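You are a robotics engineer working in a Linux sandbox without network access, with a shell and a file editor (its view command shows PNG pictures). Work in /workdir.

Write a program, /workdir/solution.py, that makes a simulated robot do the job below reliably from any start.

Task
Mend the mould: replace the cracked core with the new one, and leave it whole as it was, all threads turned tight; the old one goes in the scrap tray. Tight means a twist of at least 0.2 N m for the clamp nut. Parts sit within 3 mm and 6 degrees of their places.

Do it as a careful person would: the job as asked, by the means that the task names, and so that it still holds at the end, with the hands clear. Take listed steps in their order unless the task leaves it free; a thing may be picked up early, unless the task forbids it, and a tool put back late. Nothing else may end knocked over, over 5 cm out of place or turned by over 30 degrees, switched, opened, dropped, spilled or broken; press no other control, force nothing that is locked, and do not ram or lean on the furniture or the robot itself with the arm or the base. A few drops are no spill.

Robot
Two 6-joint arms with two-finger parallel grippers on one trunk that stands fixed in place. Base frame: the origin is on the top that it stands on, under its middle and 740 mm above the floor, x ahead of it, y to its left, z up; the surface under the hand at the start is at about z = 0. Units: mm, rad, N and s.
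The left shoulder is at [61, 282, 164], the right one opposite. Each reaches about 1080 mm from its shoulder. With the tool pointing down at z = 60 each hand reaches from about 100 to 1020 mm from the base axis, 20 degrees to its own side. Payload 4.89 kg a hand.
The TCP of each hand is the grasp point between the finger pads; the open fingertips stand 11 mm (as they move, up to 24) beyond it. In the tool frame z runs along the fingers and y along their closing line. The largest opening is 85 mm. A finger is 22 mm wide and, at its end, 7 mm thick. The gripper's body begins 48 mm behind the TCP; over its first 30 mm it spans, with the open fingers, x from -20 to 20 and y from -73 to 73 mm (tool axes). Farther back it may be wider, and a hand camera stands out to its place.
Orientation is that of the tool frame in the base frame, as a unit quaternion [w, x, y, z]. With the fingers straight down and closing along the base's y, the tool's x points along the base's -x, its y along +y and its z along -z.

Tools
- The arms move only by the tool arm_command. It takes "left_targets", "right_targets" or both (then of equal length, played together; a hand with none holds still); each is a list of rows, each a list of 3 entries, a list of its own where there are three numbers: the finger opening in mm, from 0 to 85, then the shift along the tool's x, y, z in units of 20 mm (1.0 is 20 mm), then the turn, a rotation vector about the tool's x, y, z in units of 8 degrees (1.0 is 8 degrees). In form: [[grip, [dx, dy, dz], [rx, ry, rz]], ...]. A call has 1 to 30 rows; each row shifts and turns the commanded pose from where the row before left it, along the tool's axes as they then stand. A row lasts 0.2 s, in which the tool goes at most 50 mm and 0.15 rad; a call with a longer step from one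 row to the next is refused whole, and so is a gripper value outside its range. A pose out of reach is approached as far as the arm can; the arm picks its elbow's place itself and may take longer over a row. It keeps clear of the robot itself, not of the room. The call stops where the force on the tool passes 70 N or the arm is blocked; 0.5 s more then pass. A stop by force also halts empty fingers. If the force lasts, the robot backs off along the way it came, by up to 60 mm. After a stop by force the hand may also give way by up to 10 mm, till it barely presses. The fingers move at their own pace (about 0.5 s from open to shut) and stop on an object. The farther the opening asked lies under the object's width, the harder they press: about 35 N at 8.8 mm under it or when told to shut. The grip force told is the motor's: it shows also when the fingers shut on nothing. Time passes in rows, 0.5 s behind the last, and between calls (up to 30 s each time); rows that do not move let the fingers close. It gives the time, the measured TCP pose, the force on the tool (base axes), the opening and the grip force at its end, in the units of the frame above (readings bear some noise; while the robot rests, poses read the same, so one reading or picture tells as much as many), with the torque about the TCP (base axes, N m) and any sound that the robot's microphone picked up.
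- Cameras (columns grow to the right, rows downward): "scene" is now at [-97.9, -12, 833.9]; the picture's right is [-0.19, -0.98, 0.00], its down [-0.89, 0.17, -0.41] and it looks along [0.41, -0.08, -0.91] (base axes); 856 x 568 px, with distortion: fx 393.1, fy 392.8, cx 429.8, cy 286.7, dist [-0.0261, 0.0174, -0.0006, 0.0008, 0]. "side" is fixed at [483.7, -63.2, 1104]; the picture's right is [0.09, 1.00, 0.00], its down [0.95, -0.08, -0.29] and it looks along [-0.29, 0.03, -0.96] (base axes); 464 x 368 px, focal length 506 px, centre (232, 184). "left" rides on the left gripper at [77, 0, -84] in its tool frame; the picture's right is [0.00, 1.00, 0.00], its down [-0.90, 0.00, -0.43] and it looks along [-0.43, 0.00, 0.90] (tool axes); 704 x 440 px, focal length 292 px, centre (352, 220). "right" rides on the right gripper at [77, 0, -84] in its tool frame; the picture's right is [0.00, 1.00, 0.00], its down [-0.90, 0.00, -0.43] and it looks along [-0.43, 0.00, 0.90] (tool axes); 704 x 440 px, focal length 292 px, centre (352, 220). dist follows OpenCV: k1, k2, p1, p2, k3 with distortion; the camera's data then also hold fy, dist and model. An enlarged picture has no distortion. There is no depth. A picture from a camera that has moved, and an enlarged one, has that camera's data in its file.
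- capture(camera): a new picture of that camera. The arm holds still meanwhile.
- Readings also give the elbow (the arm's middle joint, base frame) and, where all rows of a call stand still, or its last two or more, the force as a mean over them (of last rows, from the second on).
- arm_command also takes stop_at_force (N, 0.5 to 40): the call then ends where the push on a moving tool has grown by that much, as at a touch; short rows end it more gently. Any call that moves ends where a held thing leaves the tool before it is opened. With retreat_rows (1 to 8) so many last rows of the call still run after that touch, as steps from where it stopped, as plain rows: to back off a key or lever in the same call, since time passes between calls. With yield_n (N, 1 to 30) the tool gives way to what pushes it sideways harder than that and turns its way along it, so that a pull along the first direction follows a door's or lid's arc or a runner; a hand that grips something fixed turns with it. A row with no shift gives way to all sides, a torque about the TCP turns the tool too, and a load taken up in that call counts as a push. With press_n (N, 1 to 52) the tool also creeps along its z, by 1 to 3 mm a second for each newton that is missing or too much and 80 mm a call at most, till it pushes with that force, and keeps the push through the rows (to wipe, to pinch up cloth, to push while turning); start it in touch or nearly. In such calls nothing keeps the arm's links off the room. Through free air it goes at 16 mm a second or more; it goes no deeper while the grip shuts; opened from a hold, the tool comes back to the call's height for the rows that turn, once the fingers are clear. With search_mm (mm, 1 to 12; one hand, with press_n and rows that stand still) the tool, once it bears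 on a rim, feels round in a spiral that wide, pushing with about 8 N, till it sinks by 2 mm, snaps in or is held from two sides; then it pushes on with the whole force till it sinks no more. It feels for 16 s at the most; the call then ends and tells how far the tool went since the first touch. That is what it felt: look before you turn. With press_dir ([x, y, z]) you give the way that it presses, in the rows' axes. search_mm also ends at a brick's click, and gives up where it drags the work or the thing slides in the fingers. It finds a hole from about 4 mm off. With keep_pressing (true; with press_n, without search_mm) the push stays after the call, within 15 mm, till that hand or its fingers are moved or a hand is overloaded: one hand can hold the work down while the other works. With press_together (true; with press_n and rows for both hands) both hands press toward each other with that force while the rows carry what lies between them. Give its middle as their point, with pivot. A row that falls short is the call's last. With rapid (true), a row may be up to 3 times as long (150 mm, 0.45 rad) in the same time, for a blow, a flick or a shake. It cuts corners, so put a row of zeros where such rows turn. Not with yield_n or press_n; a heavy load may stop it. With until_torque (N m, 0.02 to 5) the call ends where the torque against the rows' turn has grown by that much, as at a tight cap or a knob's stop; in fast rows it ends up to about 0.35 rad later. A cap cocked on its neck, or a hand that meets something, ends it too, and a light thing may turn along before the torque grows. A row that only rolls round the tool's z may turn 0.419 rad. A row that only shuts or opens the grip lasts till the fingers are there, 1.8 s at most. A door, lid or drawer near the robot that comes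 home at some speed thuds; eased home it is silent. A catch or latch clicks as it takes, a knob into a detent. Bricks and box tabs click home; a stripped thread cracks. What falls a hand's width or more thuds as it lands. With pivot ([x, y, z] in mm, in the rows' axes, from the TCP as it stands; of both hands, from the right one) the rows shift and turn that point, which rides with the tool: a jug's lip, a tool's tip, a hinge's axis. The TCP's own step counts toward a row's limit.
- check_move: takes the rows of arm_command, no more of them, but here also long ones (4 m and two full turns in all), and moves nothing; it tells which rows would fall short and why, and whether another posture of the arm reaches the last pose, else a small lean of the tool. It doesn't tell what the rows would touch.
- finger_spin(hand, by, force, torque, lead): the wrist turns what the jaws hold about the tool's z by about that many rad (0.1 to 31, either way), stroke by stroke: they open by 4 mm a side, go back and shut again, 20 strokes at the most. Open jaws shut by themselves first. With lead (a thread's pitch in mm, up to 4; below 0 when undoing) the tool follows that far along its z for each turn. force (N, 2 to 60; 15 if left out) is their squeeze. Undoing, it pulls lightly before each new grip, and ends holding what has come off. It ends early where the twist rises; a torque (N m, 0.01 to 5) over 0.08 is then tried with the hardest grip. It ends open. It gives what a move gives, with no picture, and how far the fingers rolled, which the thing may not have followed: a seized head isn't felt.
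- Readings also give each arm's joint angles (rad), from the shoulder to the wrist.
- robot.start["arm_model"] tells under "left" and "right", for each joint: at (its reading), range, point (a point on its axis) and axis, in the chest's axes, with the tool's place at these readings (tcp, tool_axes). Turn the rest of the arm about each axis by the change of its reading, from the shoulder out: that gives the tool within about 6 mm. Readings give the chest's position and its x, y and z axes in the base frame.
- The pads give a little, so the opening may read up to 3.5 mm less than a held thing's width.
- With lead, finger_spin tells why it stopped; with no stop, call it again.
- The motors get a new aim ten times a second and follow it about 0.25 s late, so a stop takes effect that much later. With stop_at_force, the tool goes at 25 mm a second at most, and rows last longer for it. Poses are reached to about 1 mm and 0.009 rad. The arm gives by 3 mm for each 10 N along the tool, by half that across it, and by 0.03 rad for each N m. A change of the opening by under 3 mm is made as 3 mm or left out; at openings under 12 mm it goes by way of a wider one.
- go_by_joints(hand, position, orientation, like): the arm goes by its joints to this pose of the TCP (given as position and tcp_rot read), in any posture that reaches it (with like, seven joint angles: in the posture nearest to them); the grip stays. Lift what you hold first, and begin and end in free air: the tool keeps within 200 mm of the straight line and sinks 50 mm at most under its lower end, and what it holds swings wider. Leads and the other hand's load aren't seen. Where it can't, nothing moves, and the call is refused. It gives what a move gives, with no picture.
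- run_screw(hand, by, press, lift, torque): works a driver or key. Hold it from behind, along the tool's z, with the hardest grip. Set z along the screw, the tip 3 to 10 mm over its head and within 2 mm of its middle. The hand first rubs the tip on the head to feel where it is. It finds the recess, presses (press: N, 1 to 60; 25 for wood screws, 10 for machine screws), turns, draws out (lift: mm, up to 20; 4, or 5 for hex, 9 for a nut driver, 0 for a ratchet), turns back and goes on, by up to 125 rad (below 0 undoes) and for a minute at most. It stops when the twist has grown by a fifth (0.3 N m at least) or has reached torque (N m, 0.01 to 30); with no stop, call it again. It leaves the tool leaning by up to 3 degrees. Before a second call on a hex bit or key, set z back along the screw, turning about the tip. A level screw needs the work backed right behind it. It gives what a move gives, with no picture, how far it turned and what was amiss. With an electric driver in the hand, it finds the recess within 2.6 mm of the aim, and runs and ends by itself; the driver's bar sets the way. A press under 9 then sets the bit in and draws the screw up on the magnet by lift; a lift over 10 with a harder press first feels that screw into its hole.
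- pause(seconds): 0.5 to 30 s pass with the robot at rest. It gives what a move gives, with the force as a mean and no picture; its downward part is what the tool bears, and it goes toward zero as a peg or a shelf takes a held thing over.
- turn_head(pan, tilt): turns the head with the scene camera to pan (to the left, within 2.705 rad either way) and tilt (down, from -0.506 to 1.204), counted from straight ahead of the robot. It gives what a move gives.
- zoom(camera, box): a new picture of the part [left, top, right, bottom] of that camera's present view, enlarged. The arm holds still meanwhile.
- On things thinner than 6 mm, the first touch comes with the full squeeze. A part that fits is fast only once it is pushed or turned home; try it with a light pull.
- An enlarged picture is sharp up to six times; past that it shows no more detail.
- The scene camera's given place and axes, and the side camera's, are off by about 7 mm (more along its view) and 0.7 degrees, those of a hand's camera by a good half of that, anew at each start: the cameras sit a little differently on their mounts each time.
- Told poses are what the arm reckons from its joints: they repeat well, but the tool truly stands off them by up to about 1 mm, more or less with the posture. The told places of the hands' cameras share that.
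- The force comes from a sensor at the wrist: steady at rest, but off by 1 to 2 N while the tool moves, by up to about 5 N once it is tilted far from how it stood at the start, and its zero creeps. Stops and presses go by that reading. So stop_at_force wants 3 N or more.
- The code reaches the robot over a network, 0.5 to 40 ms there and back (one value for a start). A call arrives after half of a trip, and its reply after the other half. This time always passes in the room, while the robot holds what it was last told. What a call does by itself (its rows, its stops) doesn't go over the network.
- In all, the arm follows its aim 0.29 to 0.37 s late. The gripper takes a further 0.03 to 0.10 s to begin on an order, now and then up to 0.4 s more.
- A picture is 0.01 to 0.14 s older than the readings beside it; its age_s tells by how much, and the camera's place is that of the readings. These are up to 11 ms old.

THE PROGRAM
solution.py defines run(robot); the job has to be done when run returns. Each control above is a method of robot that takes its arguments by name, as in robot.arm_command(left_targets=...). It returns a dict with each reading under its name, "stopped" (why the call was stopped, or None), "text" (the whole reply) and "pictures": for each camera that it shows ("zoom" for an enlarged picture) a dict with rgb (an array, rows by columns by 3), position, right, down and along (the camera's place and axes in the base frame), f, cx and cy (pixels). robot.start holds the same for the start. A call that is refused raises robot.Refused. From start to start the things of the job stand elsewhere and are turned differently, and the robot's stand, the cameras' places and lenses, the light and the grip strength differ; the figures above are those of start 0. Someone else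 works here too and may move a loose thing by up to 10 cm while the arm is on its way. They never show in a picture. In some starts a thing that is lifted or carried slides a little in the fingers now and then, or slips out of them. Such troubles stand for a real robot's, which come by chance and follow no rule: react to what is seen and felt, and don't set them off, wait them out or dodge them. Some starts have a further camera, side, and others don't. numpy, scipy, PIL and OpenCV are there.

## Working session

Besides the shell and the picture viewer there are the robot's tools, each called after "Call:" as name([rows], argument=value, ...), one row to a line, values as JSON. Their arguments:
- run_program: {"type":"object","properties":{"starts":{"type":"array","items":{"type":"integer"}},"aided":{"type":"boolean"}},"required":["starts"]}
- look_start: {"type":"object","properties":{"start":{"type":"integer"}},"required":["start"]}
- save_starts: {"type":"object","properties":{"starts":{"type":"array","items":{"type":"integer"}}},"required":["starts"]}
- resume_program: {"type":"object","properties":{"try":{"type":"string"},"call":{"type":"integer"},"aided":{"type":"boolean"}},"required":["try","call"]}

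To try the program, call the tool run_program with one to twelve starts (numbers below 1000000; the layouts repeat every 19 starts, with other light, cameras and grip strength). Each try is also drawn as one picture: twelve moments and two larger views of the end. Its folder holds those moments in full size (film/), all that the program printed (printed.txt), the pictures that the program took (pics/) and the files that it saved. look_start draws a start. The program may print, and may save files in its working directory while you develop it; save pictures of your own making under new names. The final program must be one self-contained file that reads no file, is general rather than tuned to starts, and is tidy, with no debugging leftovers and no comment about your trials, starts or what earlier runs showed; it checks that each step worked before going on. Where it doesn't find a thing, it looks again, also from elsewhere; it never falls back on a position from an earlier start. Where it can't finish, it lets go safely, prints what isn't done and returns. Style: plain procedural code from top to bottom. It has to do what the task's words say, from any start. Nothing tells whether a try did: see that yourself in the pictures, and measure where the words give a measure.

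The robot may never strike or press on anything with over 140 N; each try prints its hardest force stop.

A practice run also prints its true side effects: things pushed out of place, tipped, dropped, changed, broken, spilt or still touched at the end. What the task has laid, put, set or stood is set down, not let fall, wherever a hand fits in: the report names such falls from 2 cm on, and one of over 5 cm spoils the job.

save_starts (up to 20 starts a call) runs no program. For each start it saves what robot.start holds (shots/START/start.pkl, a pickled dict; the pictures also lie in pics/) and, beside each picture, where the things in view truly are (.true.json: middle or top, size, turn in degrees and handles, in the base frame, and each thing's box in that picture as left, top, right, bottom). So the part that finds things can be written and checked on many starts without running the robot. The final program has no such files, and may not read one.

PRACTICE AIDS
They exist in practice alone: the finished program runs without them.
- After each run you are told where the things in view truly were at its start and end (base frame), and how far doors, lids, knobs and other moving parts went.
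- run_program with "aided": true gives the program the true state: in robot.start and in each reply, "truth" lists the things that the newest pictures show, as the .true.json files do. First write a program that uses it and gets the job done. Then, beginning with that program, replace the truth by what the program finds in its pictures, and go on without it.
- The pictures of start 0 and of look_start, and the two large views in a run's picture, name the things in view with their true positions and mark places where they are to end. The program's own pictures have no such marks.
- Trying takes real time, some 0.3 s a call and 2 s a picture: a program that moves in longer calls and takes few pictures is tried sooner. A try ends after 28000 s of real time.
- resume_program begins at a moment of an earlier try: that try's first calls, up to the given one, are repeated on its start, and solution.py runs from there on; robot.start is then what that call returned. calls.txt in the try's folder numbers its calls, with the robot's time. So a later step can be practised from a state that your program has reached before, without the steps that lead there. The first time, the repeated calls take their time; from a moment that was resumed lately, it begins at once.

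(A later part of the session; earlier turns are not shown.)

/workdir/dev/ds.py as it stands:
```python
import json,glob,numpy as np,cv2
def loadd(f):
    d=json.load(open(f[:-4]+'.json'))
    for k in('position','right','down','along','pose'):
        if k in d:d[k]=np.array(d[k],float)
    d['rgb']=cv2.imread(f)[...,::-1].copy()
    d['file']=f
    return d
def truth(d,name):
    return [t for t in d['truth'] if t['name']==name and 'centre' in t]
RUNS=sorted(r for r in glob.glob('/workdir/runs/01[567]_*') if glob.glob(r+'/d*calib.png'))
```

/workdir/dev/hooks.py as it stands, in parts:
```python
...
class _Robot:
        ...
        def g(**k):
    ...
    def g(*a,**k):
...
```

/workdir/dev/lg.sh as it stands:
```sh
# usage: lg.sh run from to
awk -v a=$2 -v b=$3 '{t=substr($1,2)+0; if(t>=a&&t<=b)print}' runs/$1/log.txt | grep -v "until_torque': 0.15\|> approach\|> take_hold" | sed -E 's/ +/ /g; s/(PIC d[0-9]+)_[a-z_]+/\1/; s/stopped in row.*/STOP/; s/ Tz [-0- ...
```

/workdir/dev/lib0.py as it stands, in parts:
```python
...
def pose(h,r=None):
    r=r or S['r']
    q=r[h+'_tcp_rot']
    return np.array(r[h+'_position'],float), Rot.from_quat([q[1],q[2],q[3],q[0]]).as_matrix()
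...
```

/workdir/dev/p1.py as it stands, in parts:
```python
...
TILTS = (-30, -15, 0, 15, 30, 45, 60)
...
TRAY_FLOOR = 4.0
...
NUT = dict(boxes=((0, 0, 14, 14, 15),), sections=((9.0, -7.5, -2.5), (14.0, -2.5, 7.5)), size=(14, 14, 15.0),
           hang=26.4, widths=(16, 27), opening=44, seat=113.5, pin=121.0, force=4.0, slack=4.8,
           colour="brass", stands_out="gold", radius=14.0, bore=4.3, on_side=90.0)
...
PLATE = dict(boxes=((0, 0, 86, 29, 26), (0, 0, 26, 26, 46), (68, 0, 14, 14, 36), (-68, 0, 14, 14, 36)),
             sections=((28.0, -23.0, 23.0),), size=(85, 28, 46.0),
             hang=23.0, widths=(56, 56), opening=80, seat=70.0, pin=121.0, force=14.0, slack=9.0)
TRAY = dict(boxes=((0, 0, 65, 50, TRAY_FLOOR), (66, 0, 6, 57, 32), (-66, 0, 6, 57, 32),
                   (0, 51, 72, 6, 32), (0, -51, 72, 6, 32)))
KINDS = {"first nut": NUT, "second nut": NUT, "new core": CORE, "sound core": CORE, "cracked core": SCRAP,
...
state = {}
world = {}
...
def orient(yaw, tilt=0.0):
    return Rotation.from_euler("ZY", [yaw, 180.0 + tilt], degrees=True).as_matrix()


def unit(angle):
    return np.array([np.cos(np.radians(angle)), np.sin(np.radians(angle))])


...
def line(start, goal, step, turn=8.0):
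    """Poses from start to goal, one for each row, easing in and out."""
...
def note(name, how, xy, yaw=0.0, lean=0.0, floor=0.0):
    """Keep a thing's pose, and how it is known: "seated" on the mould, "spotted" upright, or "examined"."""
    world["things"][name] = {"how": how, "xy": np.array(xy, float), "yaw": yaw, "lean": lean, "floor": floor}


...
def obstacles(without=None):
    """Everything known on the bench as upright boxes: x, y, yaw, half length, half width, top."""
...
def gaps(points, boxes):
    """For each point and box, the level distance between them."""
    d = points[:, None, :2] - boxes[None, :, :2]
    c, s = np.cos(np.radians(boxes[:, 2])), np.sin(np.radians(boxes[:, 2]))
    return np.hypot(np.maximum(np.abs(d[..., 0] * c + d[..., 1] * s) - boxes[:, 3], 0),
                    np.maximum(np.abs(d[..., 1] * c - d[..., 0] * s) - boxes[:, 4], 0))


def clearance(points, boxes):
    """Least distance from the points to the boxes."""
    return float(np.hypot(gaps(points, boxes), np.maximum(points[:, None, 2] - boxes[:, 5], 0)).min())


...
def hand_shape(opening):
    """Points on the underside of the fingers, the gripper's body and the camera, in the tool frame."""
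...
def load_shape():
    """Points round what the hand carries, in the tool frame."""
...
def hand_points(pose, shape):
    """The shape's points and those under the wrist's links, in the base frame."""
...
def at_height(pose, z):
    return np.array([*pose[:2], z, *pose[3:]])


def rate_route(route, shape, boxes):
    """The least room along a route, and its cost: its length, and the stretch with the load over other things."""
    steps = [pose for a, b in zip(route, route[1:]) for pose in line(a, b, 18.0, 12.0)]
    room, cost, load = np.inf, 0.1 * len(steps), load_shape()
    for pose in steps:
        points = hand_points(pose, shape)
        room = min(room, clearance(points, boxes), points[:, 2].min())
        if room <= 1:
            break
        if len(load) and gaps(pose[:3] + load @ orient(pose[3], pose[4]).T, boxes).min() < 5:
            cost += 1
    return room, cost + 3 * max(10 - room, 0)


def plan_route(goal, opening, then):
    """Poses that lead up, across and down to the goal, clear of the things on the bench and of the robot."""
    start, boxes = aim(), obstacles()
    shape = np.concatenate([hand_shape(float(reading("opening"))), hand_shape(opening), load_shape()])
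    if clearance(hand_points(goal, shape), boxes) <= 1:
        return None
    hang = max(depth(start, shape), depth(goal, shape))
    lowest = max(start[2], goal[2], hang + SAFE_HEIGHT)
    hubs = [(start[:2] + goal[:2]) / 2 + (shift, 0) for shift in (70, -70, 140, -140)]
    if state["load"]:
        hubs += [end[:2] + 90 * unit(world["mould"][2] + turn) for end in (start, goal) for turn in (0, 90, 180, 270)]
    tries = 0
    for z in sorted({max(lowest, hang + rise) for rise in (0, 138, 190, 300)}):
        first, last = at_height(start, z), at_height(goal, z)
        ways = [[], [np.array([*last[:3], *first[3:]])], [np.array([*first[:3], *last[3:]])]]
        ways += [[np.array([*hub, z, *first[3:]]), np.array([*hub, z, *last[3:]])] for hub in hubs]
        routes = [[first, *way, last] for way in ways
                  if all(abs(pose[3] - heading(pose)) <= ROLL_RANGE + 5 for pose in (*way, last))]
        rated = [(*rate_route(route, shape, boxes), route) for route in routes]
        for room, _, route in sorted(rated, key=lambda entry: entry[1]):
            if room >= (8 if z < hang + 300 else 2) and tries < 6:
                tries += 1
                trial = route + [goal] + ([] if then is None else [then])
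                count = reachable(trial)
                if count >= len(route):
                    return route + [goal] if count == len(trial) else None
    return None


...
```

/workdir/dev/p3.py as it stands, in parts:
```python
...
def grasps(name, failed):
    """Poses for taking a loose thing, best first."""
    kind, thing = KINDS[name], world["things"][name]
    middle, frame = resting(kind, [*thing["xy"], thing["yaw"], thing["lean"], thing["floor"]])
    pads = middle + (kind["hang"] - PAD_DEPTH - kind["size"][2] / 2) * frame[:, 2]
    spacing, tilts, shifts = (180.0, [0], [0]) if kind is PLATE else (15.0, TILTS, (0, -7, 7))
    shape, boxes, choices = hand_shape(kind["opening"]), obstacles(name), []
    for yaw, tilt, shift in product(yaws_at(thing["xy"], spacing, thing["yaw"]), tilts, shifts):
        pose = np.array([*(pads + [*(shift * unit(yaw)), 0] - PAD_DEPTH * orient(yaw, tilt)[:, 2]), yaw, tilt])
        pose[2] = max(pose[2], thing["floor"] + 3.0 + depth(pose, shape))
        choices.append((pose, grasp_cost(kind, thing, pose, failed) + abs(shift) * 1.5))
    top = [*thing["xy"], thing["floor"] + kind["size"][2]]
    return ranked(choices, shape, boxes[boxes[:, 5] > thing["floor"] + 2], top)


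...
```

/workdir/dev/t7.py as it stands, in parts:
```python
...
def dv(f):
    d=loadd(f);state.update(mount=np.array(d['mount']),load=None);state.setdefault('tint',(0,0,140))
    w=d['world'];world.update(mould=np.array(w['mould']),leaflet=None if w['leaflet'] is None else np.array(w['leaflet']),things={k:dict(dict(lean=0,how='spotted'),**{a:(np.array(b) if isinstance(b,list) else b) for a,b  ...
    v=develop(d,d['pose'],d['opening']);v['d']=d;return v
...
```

```bash
cd /workdir; ls runs | tail -30; for s in 16 18 10; do echo == $s; sh dev/lg.sh 022_start$s 0 10000 | grep -v "PIC\|hints" | tail -14 | cut -c1-220; done
```

```text
019_start12
019_start13
019_start14
019_start16
019_start18
019_start2
019_start4
019_start7
019_start8
019_start9
020_start0
020_start17
020_start6
020_start8
021_start11
021_start13
021_start16
021_start18
021_start2
021_start5
021_start7
021_start9
022_start1
022_start10
022_start12
022_start14
022_start16
022_start18
022_start4
022_start7
== 16
[471.4 c228] > lower_onto_seat
[471.4 c229] plan_route [[118, 199, 158, 90, 0], [135, 51, 158, 90, 0], [135, 51, 158, 90, 0], [225, 50, 158, 90, 0], [225, 50, 158, 90, 0]] 0.4s
[474.5 c230] INJECT cavity plate [128.2 110.2 158.2 89.9 0. ]
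[475.8 c231] ! lower_onto_seat Dropped 
[475.8 c231] ! fit_on_mould Dropped 
[478.4 c233] > locate cavity plate
[478.4 c233] > search cavity plate
[481.0 c237] spot ('cavity plate', True, array([128.1, 109.7])) 0.8s
[481.0 c237] > pick_up cavity plate
[481.0 c237] > take_from_bench cavity plate
[481.0 c237] ! take_from_bench Failed the cavity plate is out of reach
[481.0 c237] ! pick_up Failed the cavity plate is out of reach
[481.0 c237] ! bring Failed the cavity plate is out of reach
[481.0 c237] > withdraw
== 18
[300.7 c498] chk right hand would fall short: row 1, 2 (row 1: joint 3 at its end (1 is at the shoulder); short by 226.0 mm and 0.0 rad; another po
[300.7 c499] chk right hand would fall short: row 1, 2, 4, 5, 6 (row 1: joint 3 at its end (1 is at the shoulder); short by 226.0 mm and 0.0 rad; a
[300.7 c500] chk right hand would fall short: row 1, 2, 3, 4, 5, 6, 7, 8, 9, 10 (row 1: joint 3 at its end (1 is at the shoulder); short by 226.0 m
[300.7 c501] chk right hand would fall short: row 1, 2, 3, 4, 5, 6, 7, 8 (row 1: joint 3 at its end (1 is at the shoulder); short by 226.0 mm and 0
[300.7 c501] plan_route ('NONE', array([490.3, -57.9, 75.1, -60. , 60. ])) 2.2s
[300.7 c502] chk right hand would fall short: row 1 (row 1: joint 3 at its end (1 is at the shoulder); short by 118.0 mm and 0.0 rad; another postu
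[300.7 c503] chk right hand would fall short: row 1, 2 (row 1: joint 3 at its end (1 is at the shoulder); short by 226.0 mm and 0.0 rad; another po
[300.7 c504] chk right hand would fall short: row 1, 2, 4, 5, 6, 7 (row 1: joint 3 at its end (1 is at the shoulder); short by 226.0 mm and 0.0 rad
[300.7 c505] chk right hand would fall short: row 1, 2, 3, 4, 5, 6, 7, 8 (row 1: joint 3 at its end (1 is at the shoulder); short by 226.0 mm and 0
[300.7 c506] chk right hand would fall short: row 1, 2, 3, 4, 5, 6, 7, 8 (row 1: joint 3 at its end (1 is at the shoulder); short by 226.0 mm and 0
[300.7 c507] chk right hand would fall short: row 1, 2, 6 (row 1: joint 3 at its end (1 is at the shoulder); short by 226.0 mm and 0.0 rad; another
[300.7 c507] plan_route ('NONE', array([ 477.9, -110.3, 75.1, -30. , 60. ])) 2.4s
[300.7 c507] ! set_aside Failed there is no free place for the second nut
[429.8 c508] cmd {'stop_at_force': 4.0} m [246.2 352.1 28.3 223.8 -29. ] F [1.6, -0.3, 0.7] o 27.1 STOP
== 10
[143.9 c71] shows_home ('first nut', 113.5, False) 0.0s
[143.9 c71] > examine first nut
[156.7 c80] fit_pose (0.75, array([226.6, 140.7, -12. , 180. , 113.5])) 2.1s
[156.7 c80] < examine False
[156.7 c80] > search first nut
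[164.2 c86] > examine first nut
[179.3 c95] fit_pose (2.06, array([256.5, -88.8, 12. , 180. , 0. ])) 1.9s
[179.3 c95] < examine True
[179.3 c95] > pick_up first nut
[179.3 c95] > take_from_bench first nut
[179.3 c95] ! take_from_bench Failed the first nut is out of reach
[179.3 c95] ! pick_up Failed the first nut is out of reach
[179.3 c95] ! bring Failed the first nut is out of reach
[179.3 c95] > withdraw
```

```bash
cd /workdir; sh dev/lg.sh 022_start18 0 10000 | grep -v "PIC\|hints\|chk" | grep -n "INJECT" ; sh dev/lg.sh 022_start18 240 301 | grep -v "PIC\|hints\|chk" | cut -c1-200 | head -70; ls runs/022_start18 | tail -12; ls runs/022_start10 | tail -12
```

```text
35:[240.2 c110] INJECT second nut [239.1 242.9 161.4 230.3 0. ]
[240.2 c110] INJECT second nut [239.1 242.9 161.4 230.3 0. ]
[241.5 c111] ! approach Dropped 
[241.5 c111] ! set_aside Dropped 
[243.9 c113] > locate second nut
[247.1 c116] shows_home ('second nut', 113.5, False) 0.0s
[251.3 c119] shows_home ('second nut', 113.5, False) 0.0s
[251.3 c119] > examine second nut
[263.8 c128] fit_pose (0.77, array([226.3, 223.3, 0. , 180. , 113.5])) 2.0s
[263.8 c128] < examine False
[263.8 c128] > search second nut
[267.9 c131] > examine second nut
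[284.7 c140] fit_pose (2.08, array([239.8, 346.2, 0. , 180. , 0. ])) 2.2s
[284.7 c140] fit_pose (2.08, array([239.5, 346. , 3. , 180. , 0. ])) 2.3s
[284.7 c140] < examine True
[284.7 c140] > pick_up second nut
[284.7 c140] > take_from_bench second nut
[293.2 c142] < approach [245.6 352.1 27.6 225. -30. ]
[299.3 c146] cmd {'stop_at_force': 6.0} m [246. 352.2 28.2 223.8 -29. ] F [1.9, -1, -0.3] o 43.9 
[300.7 c147] < take_hold (True, (array([ 2.4, -0. , 22.4]), np.float64(150.0)), 27.1, 48.7)
[300.7 c147] < take_from_bench True
[300.7 c147] > set_aside
[300.7 c147] parking_poses 219 2.1s
[300.7 c153] plan_route ('NONE', array([280. , 340.6, 75.1, 90. , 60. ])) 2.4s
[300.7 c159] plan_route ('NONE', array([300. , 340.6, 75.1, 90. , 60. ])) 2.7s
[300.7 c165] plan_route ('NONE', array([260. , 340.6, 75.1, 90. , 60. ])) 2.3s
[300.7 c171] plan_route ('NONE', array([240. , 320.6, 75.1, 90. , 60. ])) 1.8s
[300.7 c177] plan_route ('NONE', array([260. , 320.6, 75.1, 90. , 60. ])) 2.5s
[300.7 c183] plan_route ('NONE', array([300. , 320.6, 75.1, 90. , 60. ])) 2.2s
[300.7 c189] plan_route ('NONE', array([280. , 320.6, 75.1, 90. , 60. ])) 2.2s
[300.7 c195] plan_route ('NONE', array([329.7, 337.9, 75.1, 120. , 60. ])) 1.9s
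[300.7 c201] plan_route ('NONE', array([349.7, 337.9, 75.1, 120. , 60. ])) 1.9s
[300.7 c207] plan_route ('NONE', array([240. , 340.6, 75.1, 90. , 60. ])) 1.8s
[300.7 c213] plan_route ('NONE', array([349.7, 317.9, 75.1, 120. , 60. ])) 1.8s
[300.7 c219] plan_route ('NONE', array([220. , 320.6, 75.1, 90. , 60. ])) 2.1s
[300.7 c225] plan_route ('NONE', array([320. , 340.6, 75.1, 90. , 60. ])) 2.1s
[300.7 c231] plan_route ('NONE', array([309.7, 337.9, 75.1, 120. , 60. ])) 2.0s
[300.7 c237] plan_route ('NONE', array([329.7, 317.9, 75.1, 120. , 60. ])) 2.0s
[300.7 c243] plan_route ('NONE', array([349.7, 297.9, 75.1, 120. , 60. ])) 1.7s
[300.7 c249] plan_route ('NONE', array([320. , 320.6, 75.1, 90. , 60. ])) 2.6s
[300.7 c255] plan_route ('NONE', array([210.3, 317.9, 75.1, 60. , 60. ])) 2.4s
[300.7 c261] plan_route ('NONE', array([300. , 300.6, 75.1, 90. , 60. ])) 2.4s
[300.7 c267] plan_route ('NONE', array([320. , 300.6, 75.1, 90. , 60. ])) 1.9s
[300.7 c273] plan_route ('NONE', array([369.7, 337.9, 75.1, 120. , 60. ])) 1.7s
[300.7 c279] plan_route ('NONE', array([457.9, -70.3, 75.1, -30. , 60. ])) 1.9s
[300.7 c285] plan_route ('NONE', array([477.9, -90.3, 75.1, -30. , 60. ])) 2.4s
[300.7 c291] plan_route ('NONE', array([470.3, -57.9, 75.1, -60. , 60. ])) 2.7s
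[300.7 c297] plan_route ('NONE', array([490.3, -77.9, 75.1, -60. , 60. ])) 2.0s
[300.7 c303] plan_route ('NONE', array([ 480.6, -100. , 75.1, 0. , 60. ])) 1.8s
[300.7 c309] plan_route ('NONE', array([497.9, -90.3, 75.1, -30. , 60. ])) 1.7s
[300.7 c315] plan_route ('NONE', array([470.3, -77.9, 75.1, -60. , 60. ])) 2.0s
[300.7 c321] plan_route ('NONE', array([490.3, -57.9, 75.1, -60. , 60. ])) 1.9s
[300.7 c327] plan_route ('NONE', array([ 477.9, -110.3, 75.1, -30. , 60. ])) 1.5s
[300.7 c327] ! set_aside Failed there is no free place for the second nut
[300.7 c327] ! bring Failed there is no free place for the second nut
[300.7 c327] > withdraw
[300.7 c327] > set_aside
[300.7 c327] parking_poses 219 1.8s
[300.7 c333] plan_route ('NONE', array([280. , 340.6, 75.1, 90. , 60. ])) 1.7s
[300.7 c339] plan_route ('NONE', array([300. , 340.6, 75.1, 90. , 60. ])) 2.0s
[300.7 c345] plan_route ('NONE', array([260. , 340.6, 75.1, 90. , 60. ])) 2.0s
[300.7 c351] plan_route ('NONE', array([240. , 320.6, 75.1, 90. , 60. ])) 1.6s
[300.7 c357] plan_route ('NONE', array([260. , 320.6, 75.1, 90. , 60. ])) 2.0s
[300.7 c363] plan_route ('NONE', array([300. , 320.6, 75.1, 90. , 60. ])) 2.3s
[300.7 c369] plan_route ('NONE', array([280. , 320.6, 75.1, 90. , 60. ])) 2.0s
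[300.7 c375] plan_route ('NONE', array([329.7, 337.9, 75.1, 120. , 60. ])) 1.8s
[300.7 c381] plan_route ('NONE', array([349.7, 337.9, 75.1, 120. , 60. ])) 1.8s
[300.7 c387] plan_route ('NONE', array([240. , 340.6, 75.1, 90. , 60. ])) 2.1s
[300.7 c393] plan_route ('NONE', array([349.7, 317.9, 75.1, 120. , 60. ])) 1.9s
[300.7 c399] plan_route ('NONE', array([220. , 320.6, 75.1, 90. , 60. ])) 2.2s
[300.7 c405] plan_route ('NONE', array([320. , 340.6, 75.1, 90. , 60. ])) 2.0s
d015_views_of.json
d015_views_of.png
d016_views_of.json
d016_views_of.png
d017_views_of.json
d017_views_of.png
film
film.png
log.txt
pics
printed.txt
solution.py
d015_views_of.json
d015_views_of.png
d016_views_of.json
d016_views_of.png
d017_views_of.json
d017_views_of.png
film
film.png
log.txt
pics
printed.txt
solution.py
```

```bash
cd /workdir/dev; cat > t10.py <<'E'
from t7 import *
v=dv(sorted(glob.glob('/workdir/runs/022_start18/d*.png'))[-1])
print(world['leaflet'],world['mould'],{k:(t['xy'],t['how']) for k,t in world['things'].items()})
world['things'].pop('second nut',None)
start=np.array([245.6,352.1,27.6,225,-30.]);state['aim']={'right':start}
state['load']=dict(name='second nut',kind=NUT,middle=np.array([2.4,0,22.4]),tilt=150.,turn=0,upright=False)
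shape=np.concatenate([hand_shape(27),load_shape()]);boxes=obstacles()
for z in (28,80,100,170,220,330):
    p=at_height(start,z);P=hand_points(p,shape)
    D=np.hypot(gaps(P,boxes),np.maximum(P[:,None,2]-boxes[:,5],0))
    print(z,D.min(),boxes[D.min(0).argmin()], 'wrist',p[:3]-242*orient(*p[3:])[:,2])
goal=np.array([280.,340.6,75.1,90,60])
for z in (82,170,220,330):
    first,last=at_height(start,z),at_height(goal,z)
    print(z,[rate_route([first,*w,last],shape,boxes) for w in ([], [np.array([*last[:3], *first[3:]])], [np.array([*first[:3], *last[3:]])])])
E
python3 t10.py; cd ..;  sh dev/lg.sh 022_start18 284 301 | grep -v "PIC\|hints" | cut -c1-260 | head -24
```

```text
[410.1 287.7 -15.8] [225.4 149.1  89.8] {'cavity plate': (array([225.4, 149.1]), 'seated'), 'cracked core': (array([225.3, 123.1]), 'seated'), 'sound core': (array([225.5, 175.1]), 'seated'), 'scrap tray': (array([ 320., -191.]), 'spotted'), 'new core': (array([ 226.6, -124.1]), 'spotted'), 'first nut': (array([280.1, -22.4]), 'spotted'), 'second nut': (array([239.4, 243.3]), 'examined')}
28 26.637341959270493 [549.6 248.3 -15.8  55.  217.  200. ] wrist [331.2 437.7 237.6]
80 42.22437743892117 [ 60. 420.  37.  72.  72. 240.] wrist [331.2 437.7 289.6]
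100 42.22437743892117 [ 60. 420.  37.  72.  72. 240.] wrist [331.2 437.7 309.6]
170 42.22437743892117 [ 60. 420.  37.  72.  72. 240.] wrist [331.2 437.7 379.6]
220 51.70255969120669 [ 60. 420.  37.  72.  72. 240.] wrist [331.2 437.7 429.6]
330 102.17445408844019 [ 60. 420.  37.  72.  72. 240.] wrist [331.2 437.7 539.6]
82 [(0.955925228115575, 28.732224315653276), (5.222186024883575, 16.433441925349275), (0.0, 32.1)]
170 [(12.979728755661647, 1.6), (24.42875783762839, 2.1), (0.0, 32.1)]
220 [(12.979728755661647, 1.6), (24.42875783762839, 2.1), (0.0, 32.1)]
330 [(12.979728755661647, 1.6), (24.42875783762839, 2.1), (0.0, 32.1)]
[284.7 c140] fit_pose (2.08, array([239.8, 346.2, 0. , 180. , 0. ])) 2.2s
[284.7 c140] fit_pose (2.08, array([239.5, 346. , 3. , 180. , 0. ])) 2.3s
[284.7 c140] < examine True
[284.7 c140] > pick_up second nut
[284.7 c140] > take_from_bench second nut
[293.2 c142] < approach [245.6 352.1 27.6 225. -30. ]
[299.3 c146] cmd {'stop_at_force': 6.0} m [246. 352.2 28.2 223.8 -29. ] F [1.9, -1, -0.3] o 43.9 
[300.7 c147] < take_hold (True, (array([ 2.4, -0. , 22.4]), np.float64(150.0)), 27.1, 48.7)
[300.7 c147] < take_from_bench True
[300.7 c147] > set_aside
[300.7 c147] parking_poses 219 2.1s
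[300.7 c148] chk right hand would fall short: row 2, 3, 4, 5, 6, 7, 8 (row 2: joint 3 at its end (1 is at the shoulder); short by 83.0 mm and 0.0 r
[300.7 c149] chk right hand would fall short: row 2, 3, 4, 5, 6, 7, 8 (row 2: joint 3 at its end (1 is at the shoulder); short by 87.0 mm and 0.0 r
[300.7 c150] chk right hand would fall short: row 1, 4, 5, 6 (row 1: joint 3 at its end (1 is at the shoulder); short by 58.0 mm and 0.0 rad; no cl
[300.7 c151] chk right hand would fall short: row 1, 2, 5, 6, 7 (row 1: joint 3 at its end (1 is at the shoulder); short by 58.0 mm and 0.0 rad; no
[300.7 c152] chk right hand would fall short: row 1, 2, 3, 5, 6, 7, 8 (row 1: joint 3 at its end (1 is at the shoulder); short by 58.0 mm and 0.0 r
[300.7 c153] chk right hand would fall short: row 1, 2, 3, 5, 6, 7, 8 (row 1: joint 3 at its end (1 is at the shoulder); short by 58.0 mm and 0.0 r
[300.7 c153] plan_route ('NONE', array([280. , 340.6, 75.1, 90. , 60. ])) 2.4s
[300.7 c154] chk right hand would fall short: row 2, 3, 4, 5, 6, 7, 8 (row 2: joint 3 at its end (1 is at the shoulder); short by 92.0 mm and 0.0 r
[300.7 c155] chk right hand would fall short: row 2, 3, 4, 5, 6, 7, 8 (row 2: joint 3 at its end (1 is at the shoulder); short by 87.0 mm and 0.0 r
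[300.7 c156] chk right hand would fall short: row 4, 5, 6 (row 4: joint 3 at its end (1 is at the shoulder); short by 13.0 mm and 0.698 rad; no cle
[300.7 c157] chk right hand would fall short: row 1, 4, 5, 6 (row 1: joint 3 at its end (1 is at the shoulder); short by 58.0 mm and 0.0 rad; no cl
[300.7 c158] chk right hand would fall short: row 1, 2, 3, 5, 6, 7 (row 1: joint 3 at its end (1 is at the shoulder); short by 58.0 mm and 0.0 rad;
[300.7 c159] chk right hand would fall short: row 1, 2, 3, 5, 6, 7, 8 (row 1: joint 3 at its end (1 is at the shoulder); short by 58.0 mm and 0.0 r
```

```bash
cd /workdir; python3 - <<'E'
from PIL import Image
import glob
a=[sorted(glob.glob(f'runs/022_start{s}/d*.png'))[-1] for s in (16,18,10)]
W=Image.new('RGB',(704*2,880))
for i,f in enumerate(a):W.paste(Image.open(f),((i%2)*704,(i//2)*440))
W.save('/tmp/three.png')
E
```

```text
(no output)
```

View /tmp/three.png

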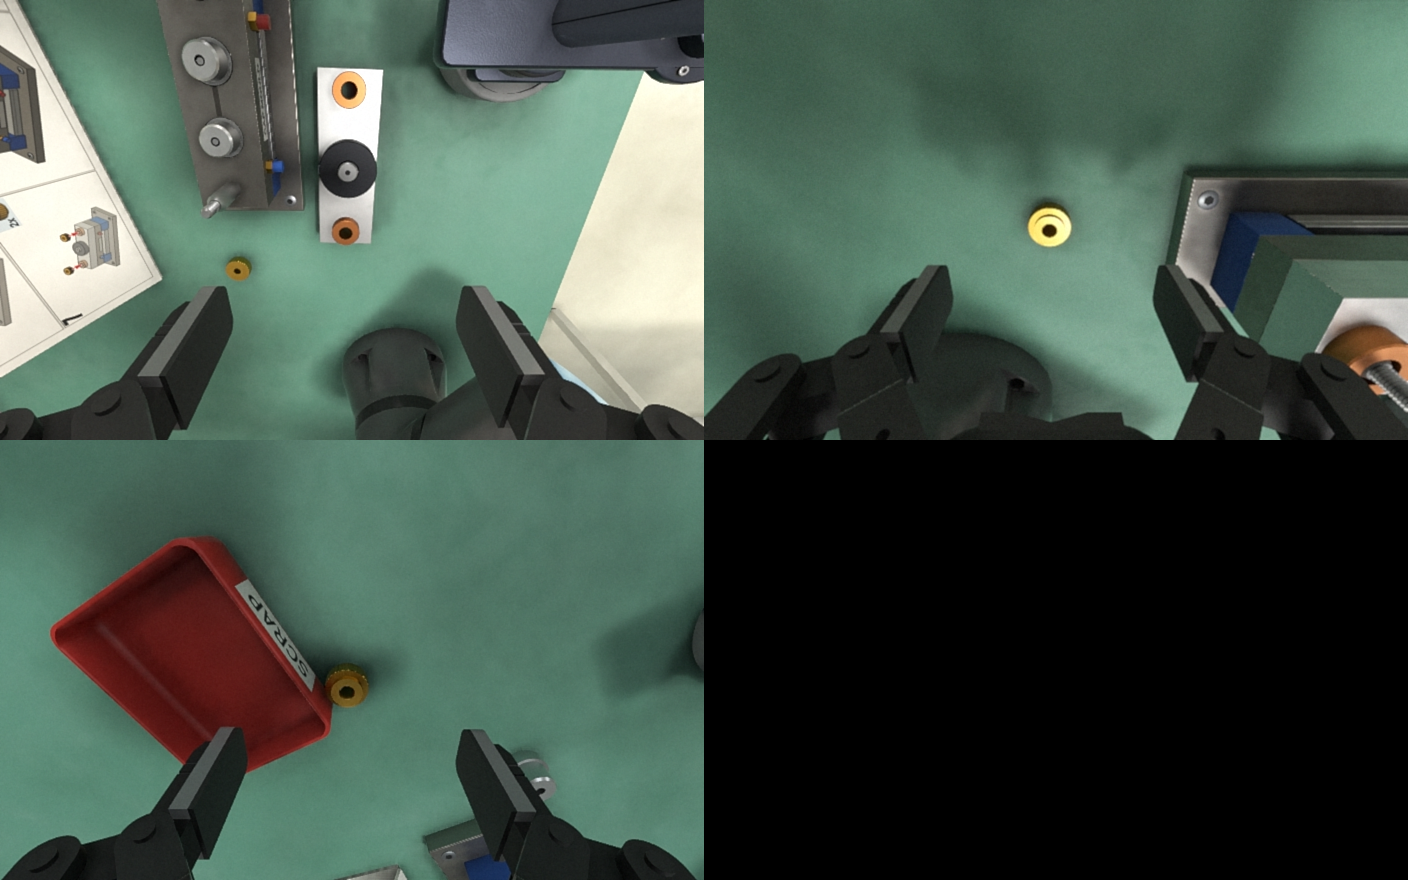

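```bash
cd /workdir/dev; cat > t10.py <<'E'
from t7 import *
v=dv(sorted(glob.glob('/workdir/runs/022_start10/d*.png'))[-1]);state['aim']={'right':v['d']['pose']}
print(world['leaflet'],world['mould'],{k:(t['xy'],t['yaw']) for k,t in world['things'].items()})
print([(t['name'],t['centre'],t.get('yaw'),t.get('size')) for t in v['d']['truth'] if 'centre' in t])
note('first nut','examined',[256.5,-88.8],12,180,0);G=grasps('first nut',[]);print(len(G),[g.round().tolist() for g in G[:8]])
boxes=obstacles('first nut');print(gaps(np.array([[256.5,-88.8]]),boxes).round())
v=dv(sorted(glob.glob('/workdir/runs/022_start16/d*.png'))[-1]);state['aim']={'right':v['d']['pose']}
note('cavity plate','spotted',[128.1,109.7],90);
for o in (80,72,68,64):
  for dx in (0,10,20):
   for dz in (0,8):
    P=hand_points(np.array([128.1,109.7+dx,23+dz,90,0]),hand_shape(o));print(o,dx,dz,round(clearance(P,obstacles('cavity plate')),1),end=' | ')
  print()
E
python3 t10.py; cd ..; tail -5 runs/022_start10/log.txt | cut -c1-200
```

```text
[349.  319.9  -6.9] [225.2 199.7  89.3] {'second nut': (array([226. , 267.7]), 89.32562566110977), 'cavity plate': (array([225.2, 199.7]), 89.32562566110977), 'cracked core': (array([224.9, 173.7]), 89.32562566110977), 'sound core': (array([225.5, 225.7]), 89.32562566110977), 'scrap tray': (array([ 317.8, -140.2]), 90.0), 'new core': (array([173.2,  45.3]), 0.0), 'first nut': (array([226. , 118.5]), 81.80515191616587)}
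[('new core', [173.0, 45.0, 13.0], 154.0, [30.0, 30.0, 26.0]), ('cavity plate', [225.0, 200.0, 83.0], -90.0, [170.0, 56.0, 26.0]), ('sprue bush', [225.0, 200.0, 94.0], -90.0, [26.0, 26.0, 45.0]), ('locating ring', [225.0, 200.0, 104.0], -90.0, [54.0, 54.0, 15.0]), ('guide bush', [225.0, 268.0, 89.0], -90.0, [29.0, 29.0, 34.0]), ('guide bush', [225.0, 132.0, 89.0], -90.0, [29.0, 29.0, 34.0]), ('clamp nut', [225.0, 268.0, 114.0], -90.0, [28.0, 28.0, 15.0]), ('clamp nut', [256.0, -88.0, 8.0], -21.0, [28.0, 28.0, 15.0]), ('scrap tray', [320.0, -140.0, 16.0], -90.0, [130.0, 100.0, 32.0])]
0 []
[[210. 193. 249. 277. 459. 415. 177. 202. 326. 232. 349. 214. 313. 261. 204. 207. 209. 213. 216. 220. 225. 229. 234. 240. 246. 251. 258. 264. 343. 202. 262. 343. 207. 248. 300.  11.  10. 112.   4.
  106. 137.]]
80 0 0 0.0 | 80 0 8 0.0 | 80 10 0 0.0 | 80 10 8 0.0 | 80 20 0 0.0 | 80 20 8 2.2 | 
72 0 0 0.0 | 72 0 8 0.0 | 72 10 0 0.0 | 72 10 8 0.0 | 72 20 0 1.1 | 72 20 8 5.2 | 
68 0 0 0.0 | 68 0 8 0.0 | 68 10 0 0.0 | 68 10 8 0.0 | 68 20 0 2.1 | 68 20 8 7.2 | 
64 0 0 0.0 | 64 0 8 0.0 | 64 10 0 0.0 | 64 10 8 0.0 | 64 20 0 2.1 | 64 20 8 7.3 | 
[179.3 c95]       > approach 44 52.0
[179.3 c95]     ! take_from_bench Failed the first nut is out of reach
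[179.3 c95]   ! pick_up Failed the first nut is out of reach
[179.3 c95] ! bring Failed the first nut is out of reach
[179.3 c95] > withdraw
```

```bash
cd /workdir; for s in 1 14; do echo == $s; cat runs/022_start$s/printed.txt | head -12; sh dev/lg.sh 022_start$s 0 10000 | grep -v "PIC\|hints\|chk\|cmd\|plan_route \[\|shows_home\|fit_pose\|< \|> bring\|> pick_up" | awk '{k=$3" "$4; if(k!=p)print; p=k}' | cut -c1-110 | head -75; done
```

```text
== 1
INJECT new core [216. 124. 136.  90.   0.]
INJECT first nut [300. -19.  36. 180.   0.]
INJECT second nut [280. 321.  94. 180.   0.]
Done: the mould is whole with the new core, and the cracked one is in the scrap tray.
t 924 calls 480 cpu 134
[18.6 c11] > find_leaflet
[34.6 c23] > calibrate
[34.6 c23] spot ('scrap tray', True, array([ 319.2, -190.8])) 0.4s
[34.6 c23] spot ('new core', True, array([183.8, -28.7])) 0.9s
[34.6 c23] > take_from_mould first nut
[133.1 c63] > set_aside
[133.1 c63] parking_poses 160 0.4s
[145.6 c69] spot ('first nut', True, array([299.4, -19.4])) 0.0s
[145.6 c69] > take_from_mould second nut
[239.6 c106] > set_aside
[239.6 c106] parking_poses 385 1.1s
[254.0 c112] spot ('second nut', True, array([279.9, 320.8])) 0.0s
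[254.0 c112] > take_from_mould cavity plate
[268.5 c118] > set_aside
[268.5 c118] parking_poses 105 0.7s
[280.7 c124] spot ('cavity plate', True, array([379.4, 99.6])) 0.3s
[280.7 c124] > find_cracked_core
[287.0 c128] > take_from_mould cracked core
[301.3 c136] > put_in_tray
[307.2 c139] spot ('scrap tray', True, array([ 319.2, -189.2])) 0.2s
[315.5 c143] > take_from_bench new core
[320.1 c146] spot ('new core', True, array([184.6, -28.3])) 0.0s
[328.9 c153] > fit_on_mould
[328.9 c153] > lower_onto_seat
[333.6 c155] INJECT new core [216.2 124.3 135.8 90.2 0. ]
[334.9 c156] ! lower_onto_seat Dropped 
[334.9 c156] ! fit_on_mould Dropped 
[337.4 c158] > locate new core
[346.8 c165] > examine new core
[357.2 c174] > search new core
[387.0 c177] > examine new core
[392.6 c180] plan_route ('NONE', array([184., 67., 111., -90., 0.])) 0.0s
[402.0 c186] > examine new core
[421.0 c189] plan_route ('NONE', array([184., 225., 111., 90., 0.])) 0.0s
[451.0 c200] > examine new core
[458.2 c205] plan_route ('NONE', array([ 11. , 116.5, 95. , 30. , 0. ])) 0.2s
[470.5 c223] > take_from_bench new core
[495.9 c231] > fit_on_mould
[495.9 c231] > set_aside
[495.9 c231] parking_poses 293 2.7s
[495.9 c237] plan_route ('NONE', array([106. , 140. , 83.2, 180. , 60. ])) 1.7s
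[532.4 c273] > search new core
[537.7 c277] > examine new core
[552.0 c286] > take_from_bench new core
[570.0 c294] > fit_on_mould
[570.0 c294] > lower_onto_seat
[588.2 c299] t: 588.2 left_position: [79.2, 239, 660.8] left_tcp_rot: [-0.001, 0.576, 0.818, -0.002] left_wris
[596.7 c305] > take_from_bench cavity plate
[602.1 c308] spot ('cavity plate', True, array([379.2, 99.9])) 0.3s
[608.1 c311] > fit_on_mould
[608.1 c311] > lower_onto_seat
[627.9 c320] > take_from_bench first nut
[632.7 c323] spot ('first nut', True, array([299.6, -19.4])) 0.0s
[639.9 c328] > fit_on_mould
[639.9 c328] > lower_onto_seat
[641.3 c330] INJECT first nut [299.6 -19.4 36.5 180. 0. ]
[642.5 c331] ! lower_onto_seat Dropped 
[642.5 c331] ! fit_on_mould Dropped 
[645.7 c333] > locate first nut
[645.7 c333] > search first nut
[653.0 c340] > examine first nut
[667.0 c349] > take_from_bench first nut
[675.9 c354] > fit_on_mould
[675.9 c354] > lower_onto_seat
[687.3 c360] > screw_down [225.3 82.1]
[773.9 c398] > take_from_bench second nut
[778.9 c401] spot ('second nut', True, array([280.4, 320.9])) 0.0s
[787.5 c408] > fit_on_mould
[787.5 c408] > lower_onto_seat
[789.3 c410] INJECT second nut [280.4 320.9 94. 180. 0. ]
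[790.5 c411] ! lower_onto_seat Dropped 
[790.5 c411] ! fit_on_mould Dropped 
[793.1 c413] > locate second nut
[793.1 c413] > search second nut
[796.5 c417] > examine second nut
== 14
INJECT first nut [194.  12. 161. 203.   0.]
INJECT new core [266.  74. 136.  90.   0.]
Done: the mould is whole with the new core, and the cracked one is in the scrap tray.
t 1008 calls 486 cpu 126
[16.2 c10] > find_leaflet
[32.4 c22] > calibrate
[32.4 c22] spot ('scrap tray', True, array([ 272., -242.])) 0.4s
[32.4 c22] spot ('new core', True, array([ 155.9, -116.8])) 0.8s
[32.4 c22] > take_from_mould first nut
[135.3 c62] > set_aside
[135.3 c62] parking_poses 313 1.3s
[138.3 c64] INJECT first nut [194. 11.7 161.4 203.1 0. ]
[139.6 c65] ! approach Dropped 
[139.6 c65] ! set_aside Dropped 
[142.3 c67] > locate first nut
[149.2 c73] > examine first nut
[162.1 c82] > search first nut
[166.5 c85] > examine first nut
[178.8 c94] > take_from_bench first nut
[195.1 c101] > set_aside
[195.1 c101] parking_poses 150 1.6s
[222.7 c111] > search first nut
[228.2 c115] > examine first nut
[231.1 c118] plan_route ('NONE', array([ 437. , -192.5, 95. , -150. , 0. ])) 0.0s
[238.7 c124] > take_from_bench first nut
[238.7 c124] plan_route ('NONE', array([ 415.8, -192.5, 76.6, -42. , -30. ])) 0.0s
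[262.9 c135] > search first nut
[266.7 c139] > examine first nut
[281.4 c148] > take_from_bench first nut
[295.7 c152] > set_aside
[295.7 c152] parking_poses 34 0.1s
[308.4 c157] > search first nut
[313.9 c161] > examine first nut
[325.6 c170] > take_from_mould second nut
[425.4 c210] > set_aside
[425.4 c210] parking_poses 99 0.5s
[437.7 c216] spot ('second nut', True, array([240.2, 279.9])) 0.0s
[437.7 c216] > take_from_mould cavity plate
[454.4 c222] > set_aside
[454.4 c222] parking_poses 86 0.9s
[466.8 c228] spot ('cavity plate', True, array([300.6, 100.1])) 0.2s
[466.8 c228] > find_cracked_core
[473.0 c232] > take_from_mould cracked core
[487.6 c240] > put_in_tray
[493.4 c243] spot ('scrap tray', True, array([ 270.8, -241. ])) 0.1s
[501.8 c247] > take_from_bench new core
[505.7 c250] spot ('new core', True, array([ 157.5, -116.6])) 0.0s
[510.9 c254] > fit_on_mould
[510.9 c254] > lower_onto_seat
[515.0 c256] INJECT new core [265.8 74.4 135.8 90. 0. ]
[516.4 c257] ! lower_onto_seat Dropped 
[516.4 c257] ! fit_on_mould Dropped 
[519.0 c259] > locate new core
[519.0 c259] > search new core
[521.8 c263] > examine new core
[536.2 c272] > take_from_bench new core
[570.6 c279] > fit_on_mould
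[570.6 c279] > set_aside
[570.6 c279] parking_poses 162 2.3s
[570.6 c285] plan_route ('NONE', array([340. , 330. , 77.8, 90. , 60. ])) 3.8s
[601.2 c308] > search new core
[606.7 c312] > examine new core
[621.5 c321] > take_from_bench new core
[647.8 c326] > fit_on_mould
[647.8 c326] > set_aside
[647.8 c326] parking_poses 219 2.4s
[662.1 c331] > search new core
[667.4 c335] > examine new core
[681.7 c344] > take_from_bench new core
[698.2 c350] > fit_on_mould
[698.2 c350] > lower_onto_seat
[721.3 c362] > take_from_bench cavity plate
[726.7 c365] spot ('cavity plate', True, array([300.9, 100. ])) 0.4s
[735.7 c370] > fit_on_mould
[735.7 c370] > lower_onto_seat
[766.6 c377] t: 766.6 left_position: [77.6, 239.9, 660.4] left_tcp_rot: [-0.001, 0.358, 0.934, 0.001] left_wri
[776.1 c383] > take_from_bench first nut
[789.2 c390] > fit_on_mould
[789.2 c390] > lower_onto_seat
```

```bash
cd /workdir/dev; python3 - <<'E'
p=open('p1.py').read()
def sub(s,a,b):
    assert s.count(a)==1,a
    return s.replace(a,b)
p=sub(p,'''TRAY = dict(boxes=((0, 0, 65, 50, TRAY_FLOOR), (66, 0, 6, 57, 32), (-66, 0, 6, 57, 32),
                   (0, 51, 72, 6, 32), (0, -51, 72, 6, 32)))''','''TRAY = dict(boxes=((0, 0, 65, 50, TRAY_FLOOR), (64, 0, 4, 53, 32), (-64, 0, 4, 53, 32),
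                   (0, 49, 68, 4, 32), (0, -49, 68, 4, 32)))''')
p=sub(p,'widths=(56, 56), opening=80','widths=(56, 56), opening=76')
p=sub(p,'''    """The least room along a route, and its cost: its length, and the stretch with the load over other things."""
    steps = [pose for a, b in zip(route, route[1:]) for pose in line(a, b, 18.0, 12.0)]
    room, cost, load = np.inf, 0.1 * len(steps), load_shape()
''','''    """The least room along a route, and its cost: its length, more so tilted or with the load over other things."""
    steps = [pose for a, b in zip(route, route[1:]) for pose in line(a, b, 18.0, 12.0)]
    room, cost, load = np.inf, sum(0.1 + abs(pose[4]) / 100 for pose in steps), load_shape()
''')
p=sub(p,'''        if len(load) and gaps(pose[:3] + load @ orient(pose[3], pose[4]).T, boxes).min() < 5:
            cost += 1
''','''        if len(load):
            cost += np.interp(gaps(pose[:3] + load @ orient(pose[3], pose[4]).T, boxes).min(), (5, 10, 35), (1, 0.2, 0))
''')
p=sub(p,'''        hubs += [end[:2] + 90 * unit(world["mould"][2] + turn) for end in (start, goal) for turn in (0, 90, 180, 270)]
''','''        aside = 65 + 2 * state["load"]["kind"]["size"][1]
        hubs += [end[:2] + aside * unit(world["mould"][2] + a) for end in (start, goal) for a in (0, 90, 180, 270)]
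''')
p=sub(p,'''        routes = [[first, *way, last] for way in ways
''','''        if start[4] or goal[4]:
            ways.append([np.array([*end[:4], 0.0]) for end in (first, last)])
        routes = [[first, *way, last] for way in ways
''')
open('p1.py','w').write(p)
p=open('p3.py').read()
p=sub(p,'''(180.0, [0], [0]) if kind is PLATE else (15.0, TILTS, (0, -7, 7))''','''(180.0, [0], (0, -12, 12, -24, 24)) if kind is PLATE else (15.0, TILTS, (0, -7, 7))''')
open('p3.py','w').write(p)
E
cat > t10.py <<'E'
from t7 import *
v=dv(sorted(glob.glob('/workdir/runs/022_start10/d*.png'))[-1]);state['aim']={'right':v['d']['pose']}
note('first nut','examined',[256.5,-88.8],12,180,0);G=grasps('first nut',[]);print(len(G),[g.round().tolist() for g in G[:8]])
v=dv(sorted(glob.glob('/workdir/runs/022_start16/d*.png'))[-1]);state['aim']={'right':v['d']['pose']}
for x in (138,132,128,124,120,115,110,105):
  for y in (110,70,50):
    note('cavity plate','spotted',[x,y],90);G=grasps('cavity plate',[]);print(x,y,len(G),[g.round().tolist() for g in G[:2]])
E
python3 t10.py
```

```text
15 [[241.0, -88.0, 28.0, -3.0, -30.0], [242.0, -84.0, 28.0, -18.0, -30.0], [235.0, -88.0, 24.0, 177.0, 60.0], [245.0, -88.0, 27.0, -3.0, -15.0], [250.0, -88.0, 25.0, -3.0, 0.0], [246.0, -85.0, 27.0, -18.0, -15.0], [250.0, -87.0, 25.0, -18.0, 0.0], [250.0, -88.0, 25.0, 177.0, 0.0]]
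138 110 0 []
138 70 0 []
138 50 0 []
132 110 0 []
132 70 0 []
132 50 0 []
128 110 0 []
128 70 0 []
128 50 0 []
124 110 2 [[124.0, 134.0, 23.0, 90.0, 0.0], [124.0, 134.0, 23.0, -90.0, 0.0]]
124 70 4 [[124.0, 70.0, 23.0, 90.0, 0.0], [124.0, 70.0, 23.0, -90.0, 0.0]]
124 50 2 [[124.0, 62.0, 23.0, 90.0, 0.0], [124.0, 62.0, 23.0, -90.0, 0.0]]
120 110 2 [[120.0, 134.0, 23.0, 90.0, 0.0], [120.0, 134.0, 23.0, -90.0, 0.0]]
120 70 4 [[120.0, 70.0, 23.0, 90.0, 0.0], [120.0, 58.0, 23.0, 90.0, 0.0]]
120 50 2 [[120.0, 62.0, 23.0, 90.0, 0.0], [120.0, 62.0, 23.0, -90.0, 0.0]]
115 110 2 [[115.0, 134.0, 23.0, 90.0, 0.0], [115.0, 134.0, 23.0, -90.0, 0.0]]
115 70 2 [[115.0, 70.0, 23.0, 90.0, 0.0], [115.0, 70.0, 23.0, -90.0, 0.0]]
115 50 0 []
110 110 2 [[110.0, 134.0, 23.0, 90.0, 0.0], [110.0, 134.0, 23.0, -90.0, 0.0]]
110 70 0 []
110 50 0 []
105 110 8 [[105.0, 110.0, 23.0, 90.0, 0.0], [105.0, 110.0, 23.0, -90.0, 0.0]]
105 70 0 []
105 50 0 []
```

```bash
cd /workdir; sh dev/build.sh; awk 'length>120{print FILENAME": "FNR": "length}' dev/p1.py dev/p2.py dev/p3.py
```

```text
1430 ../solution.py
```

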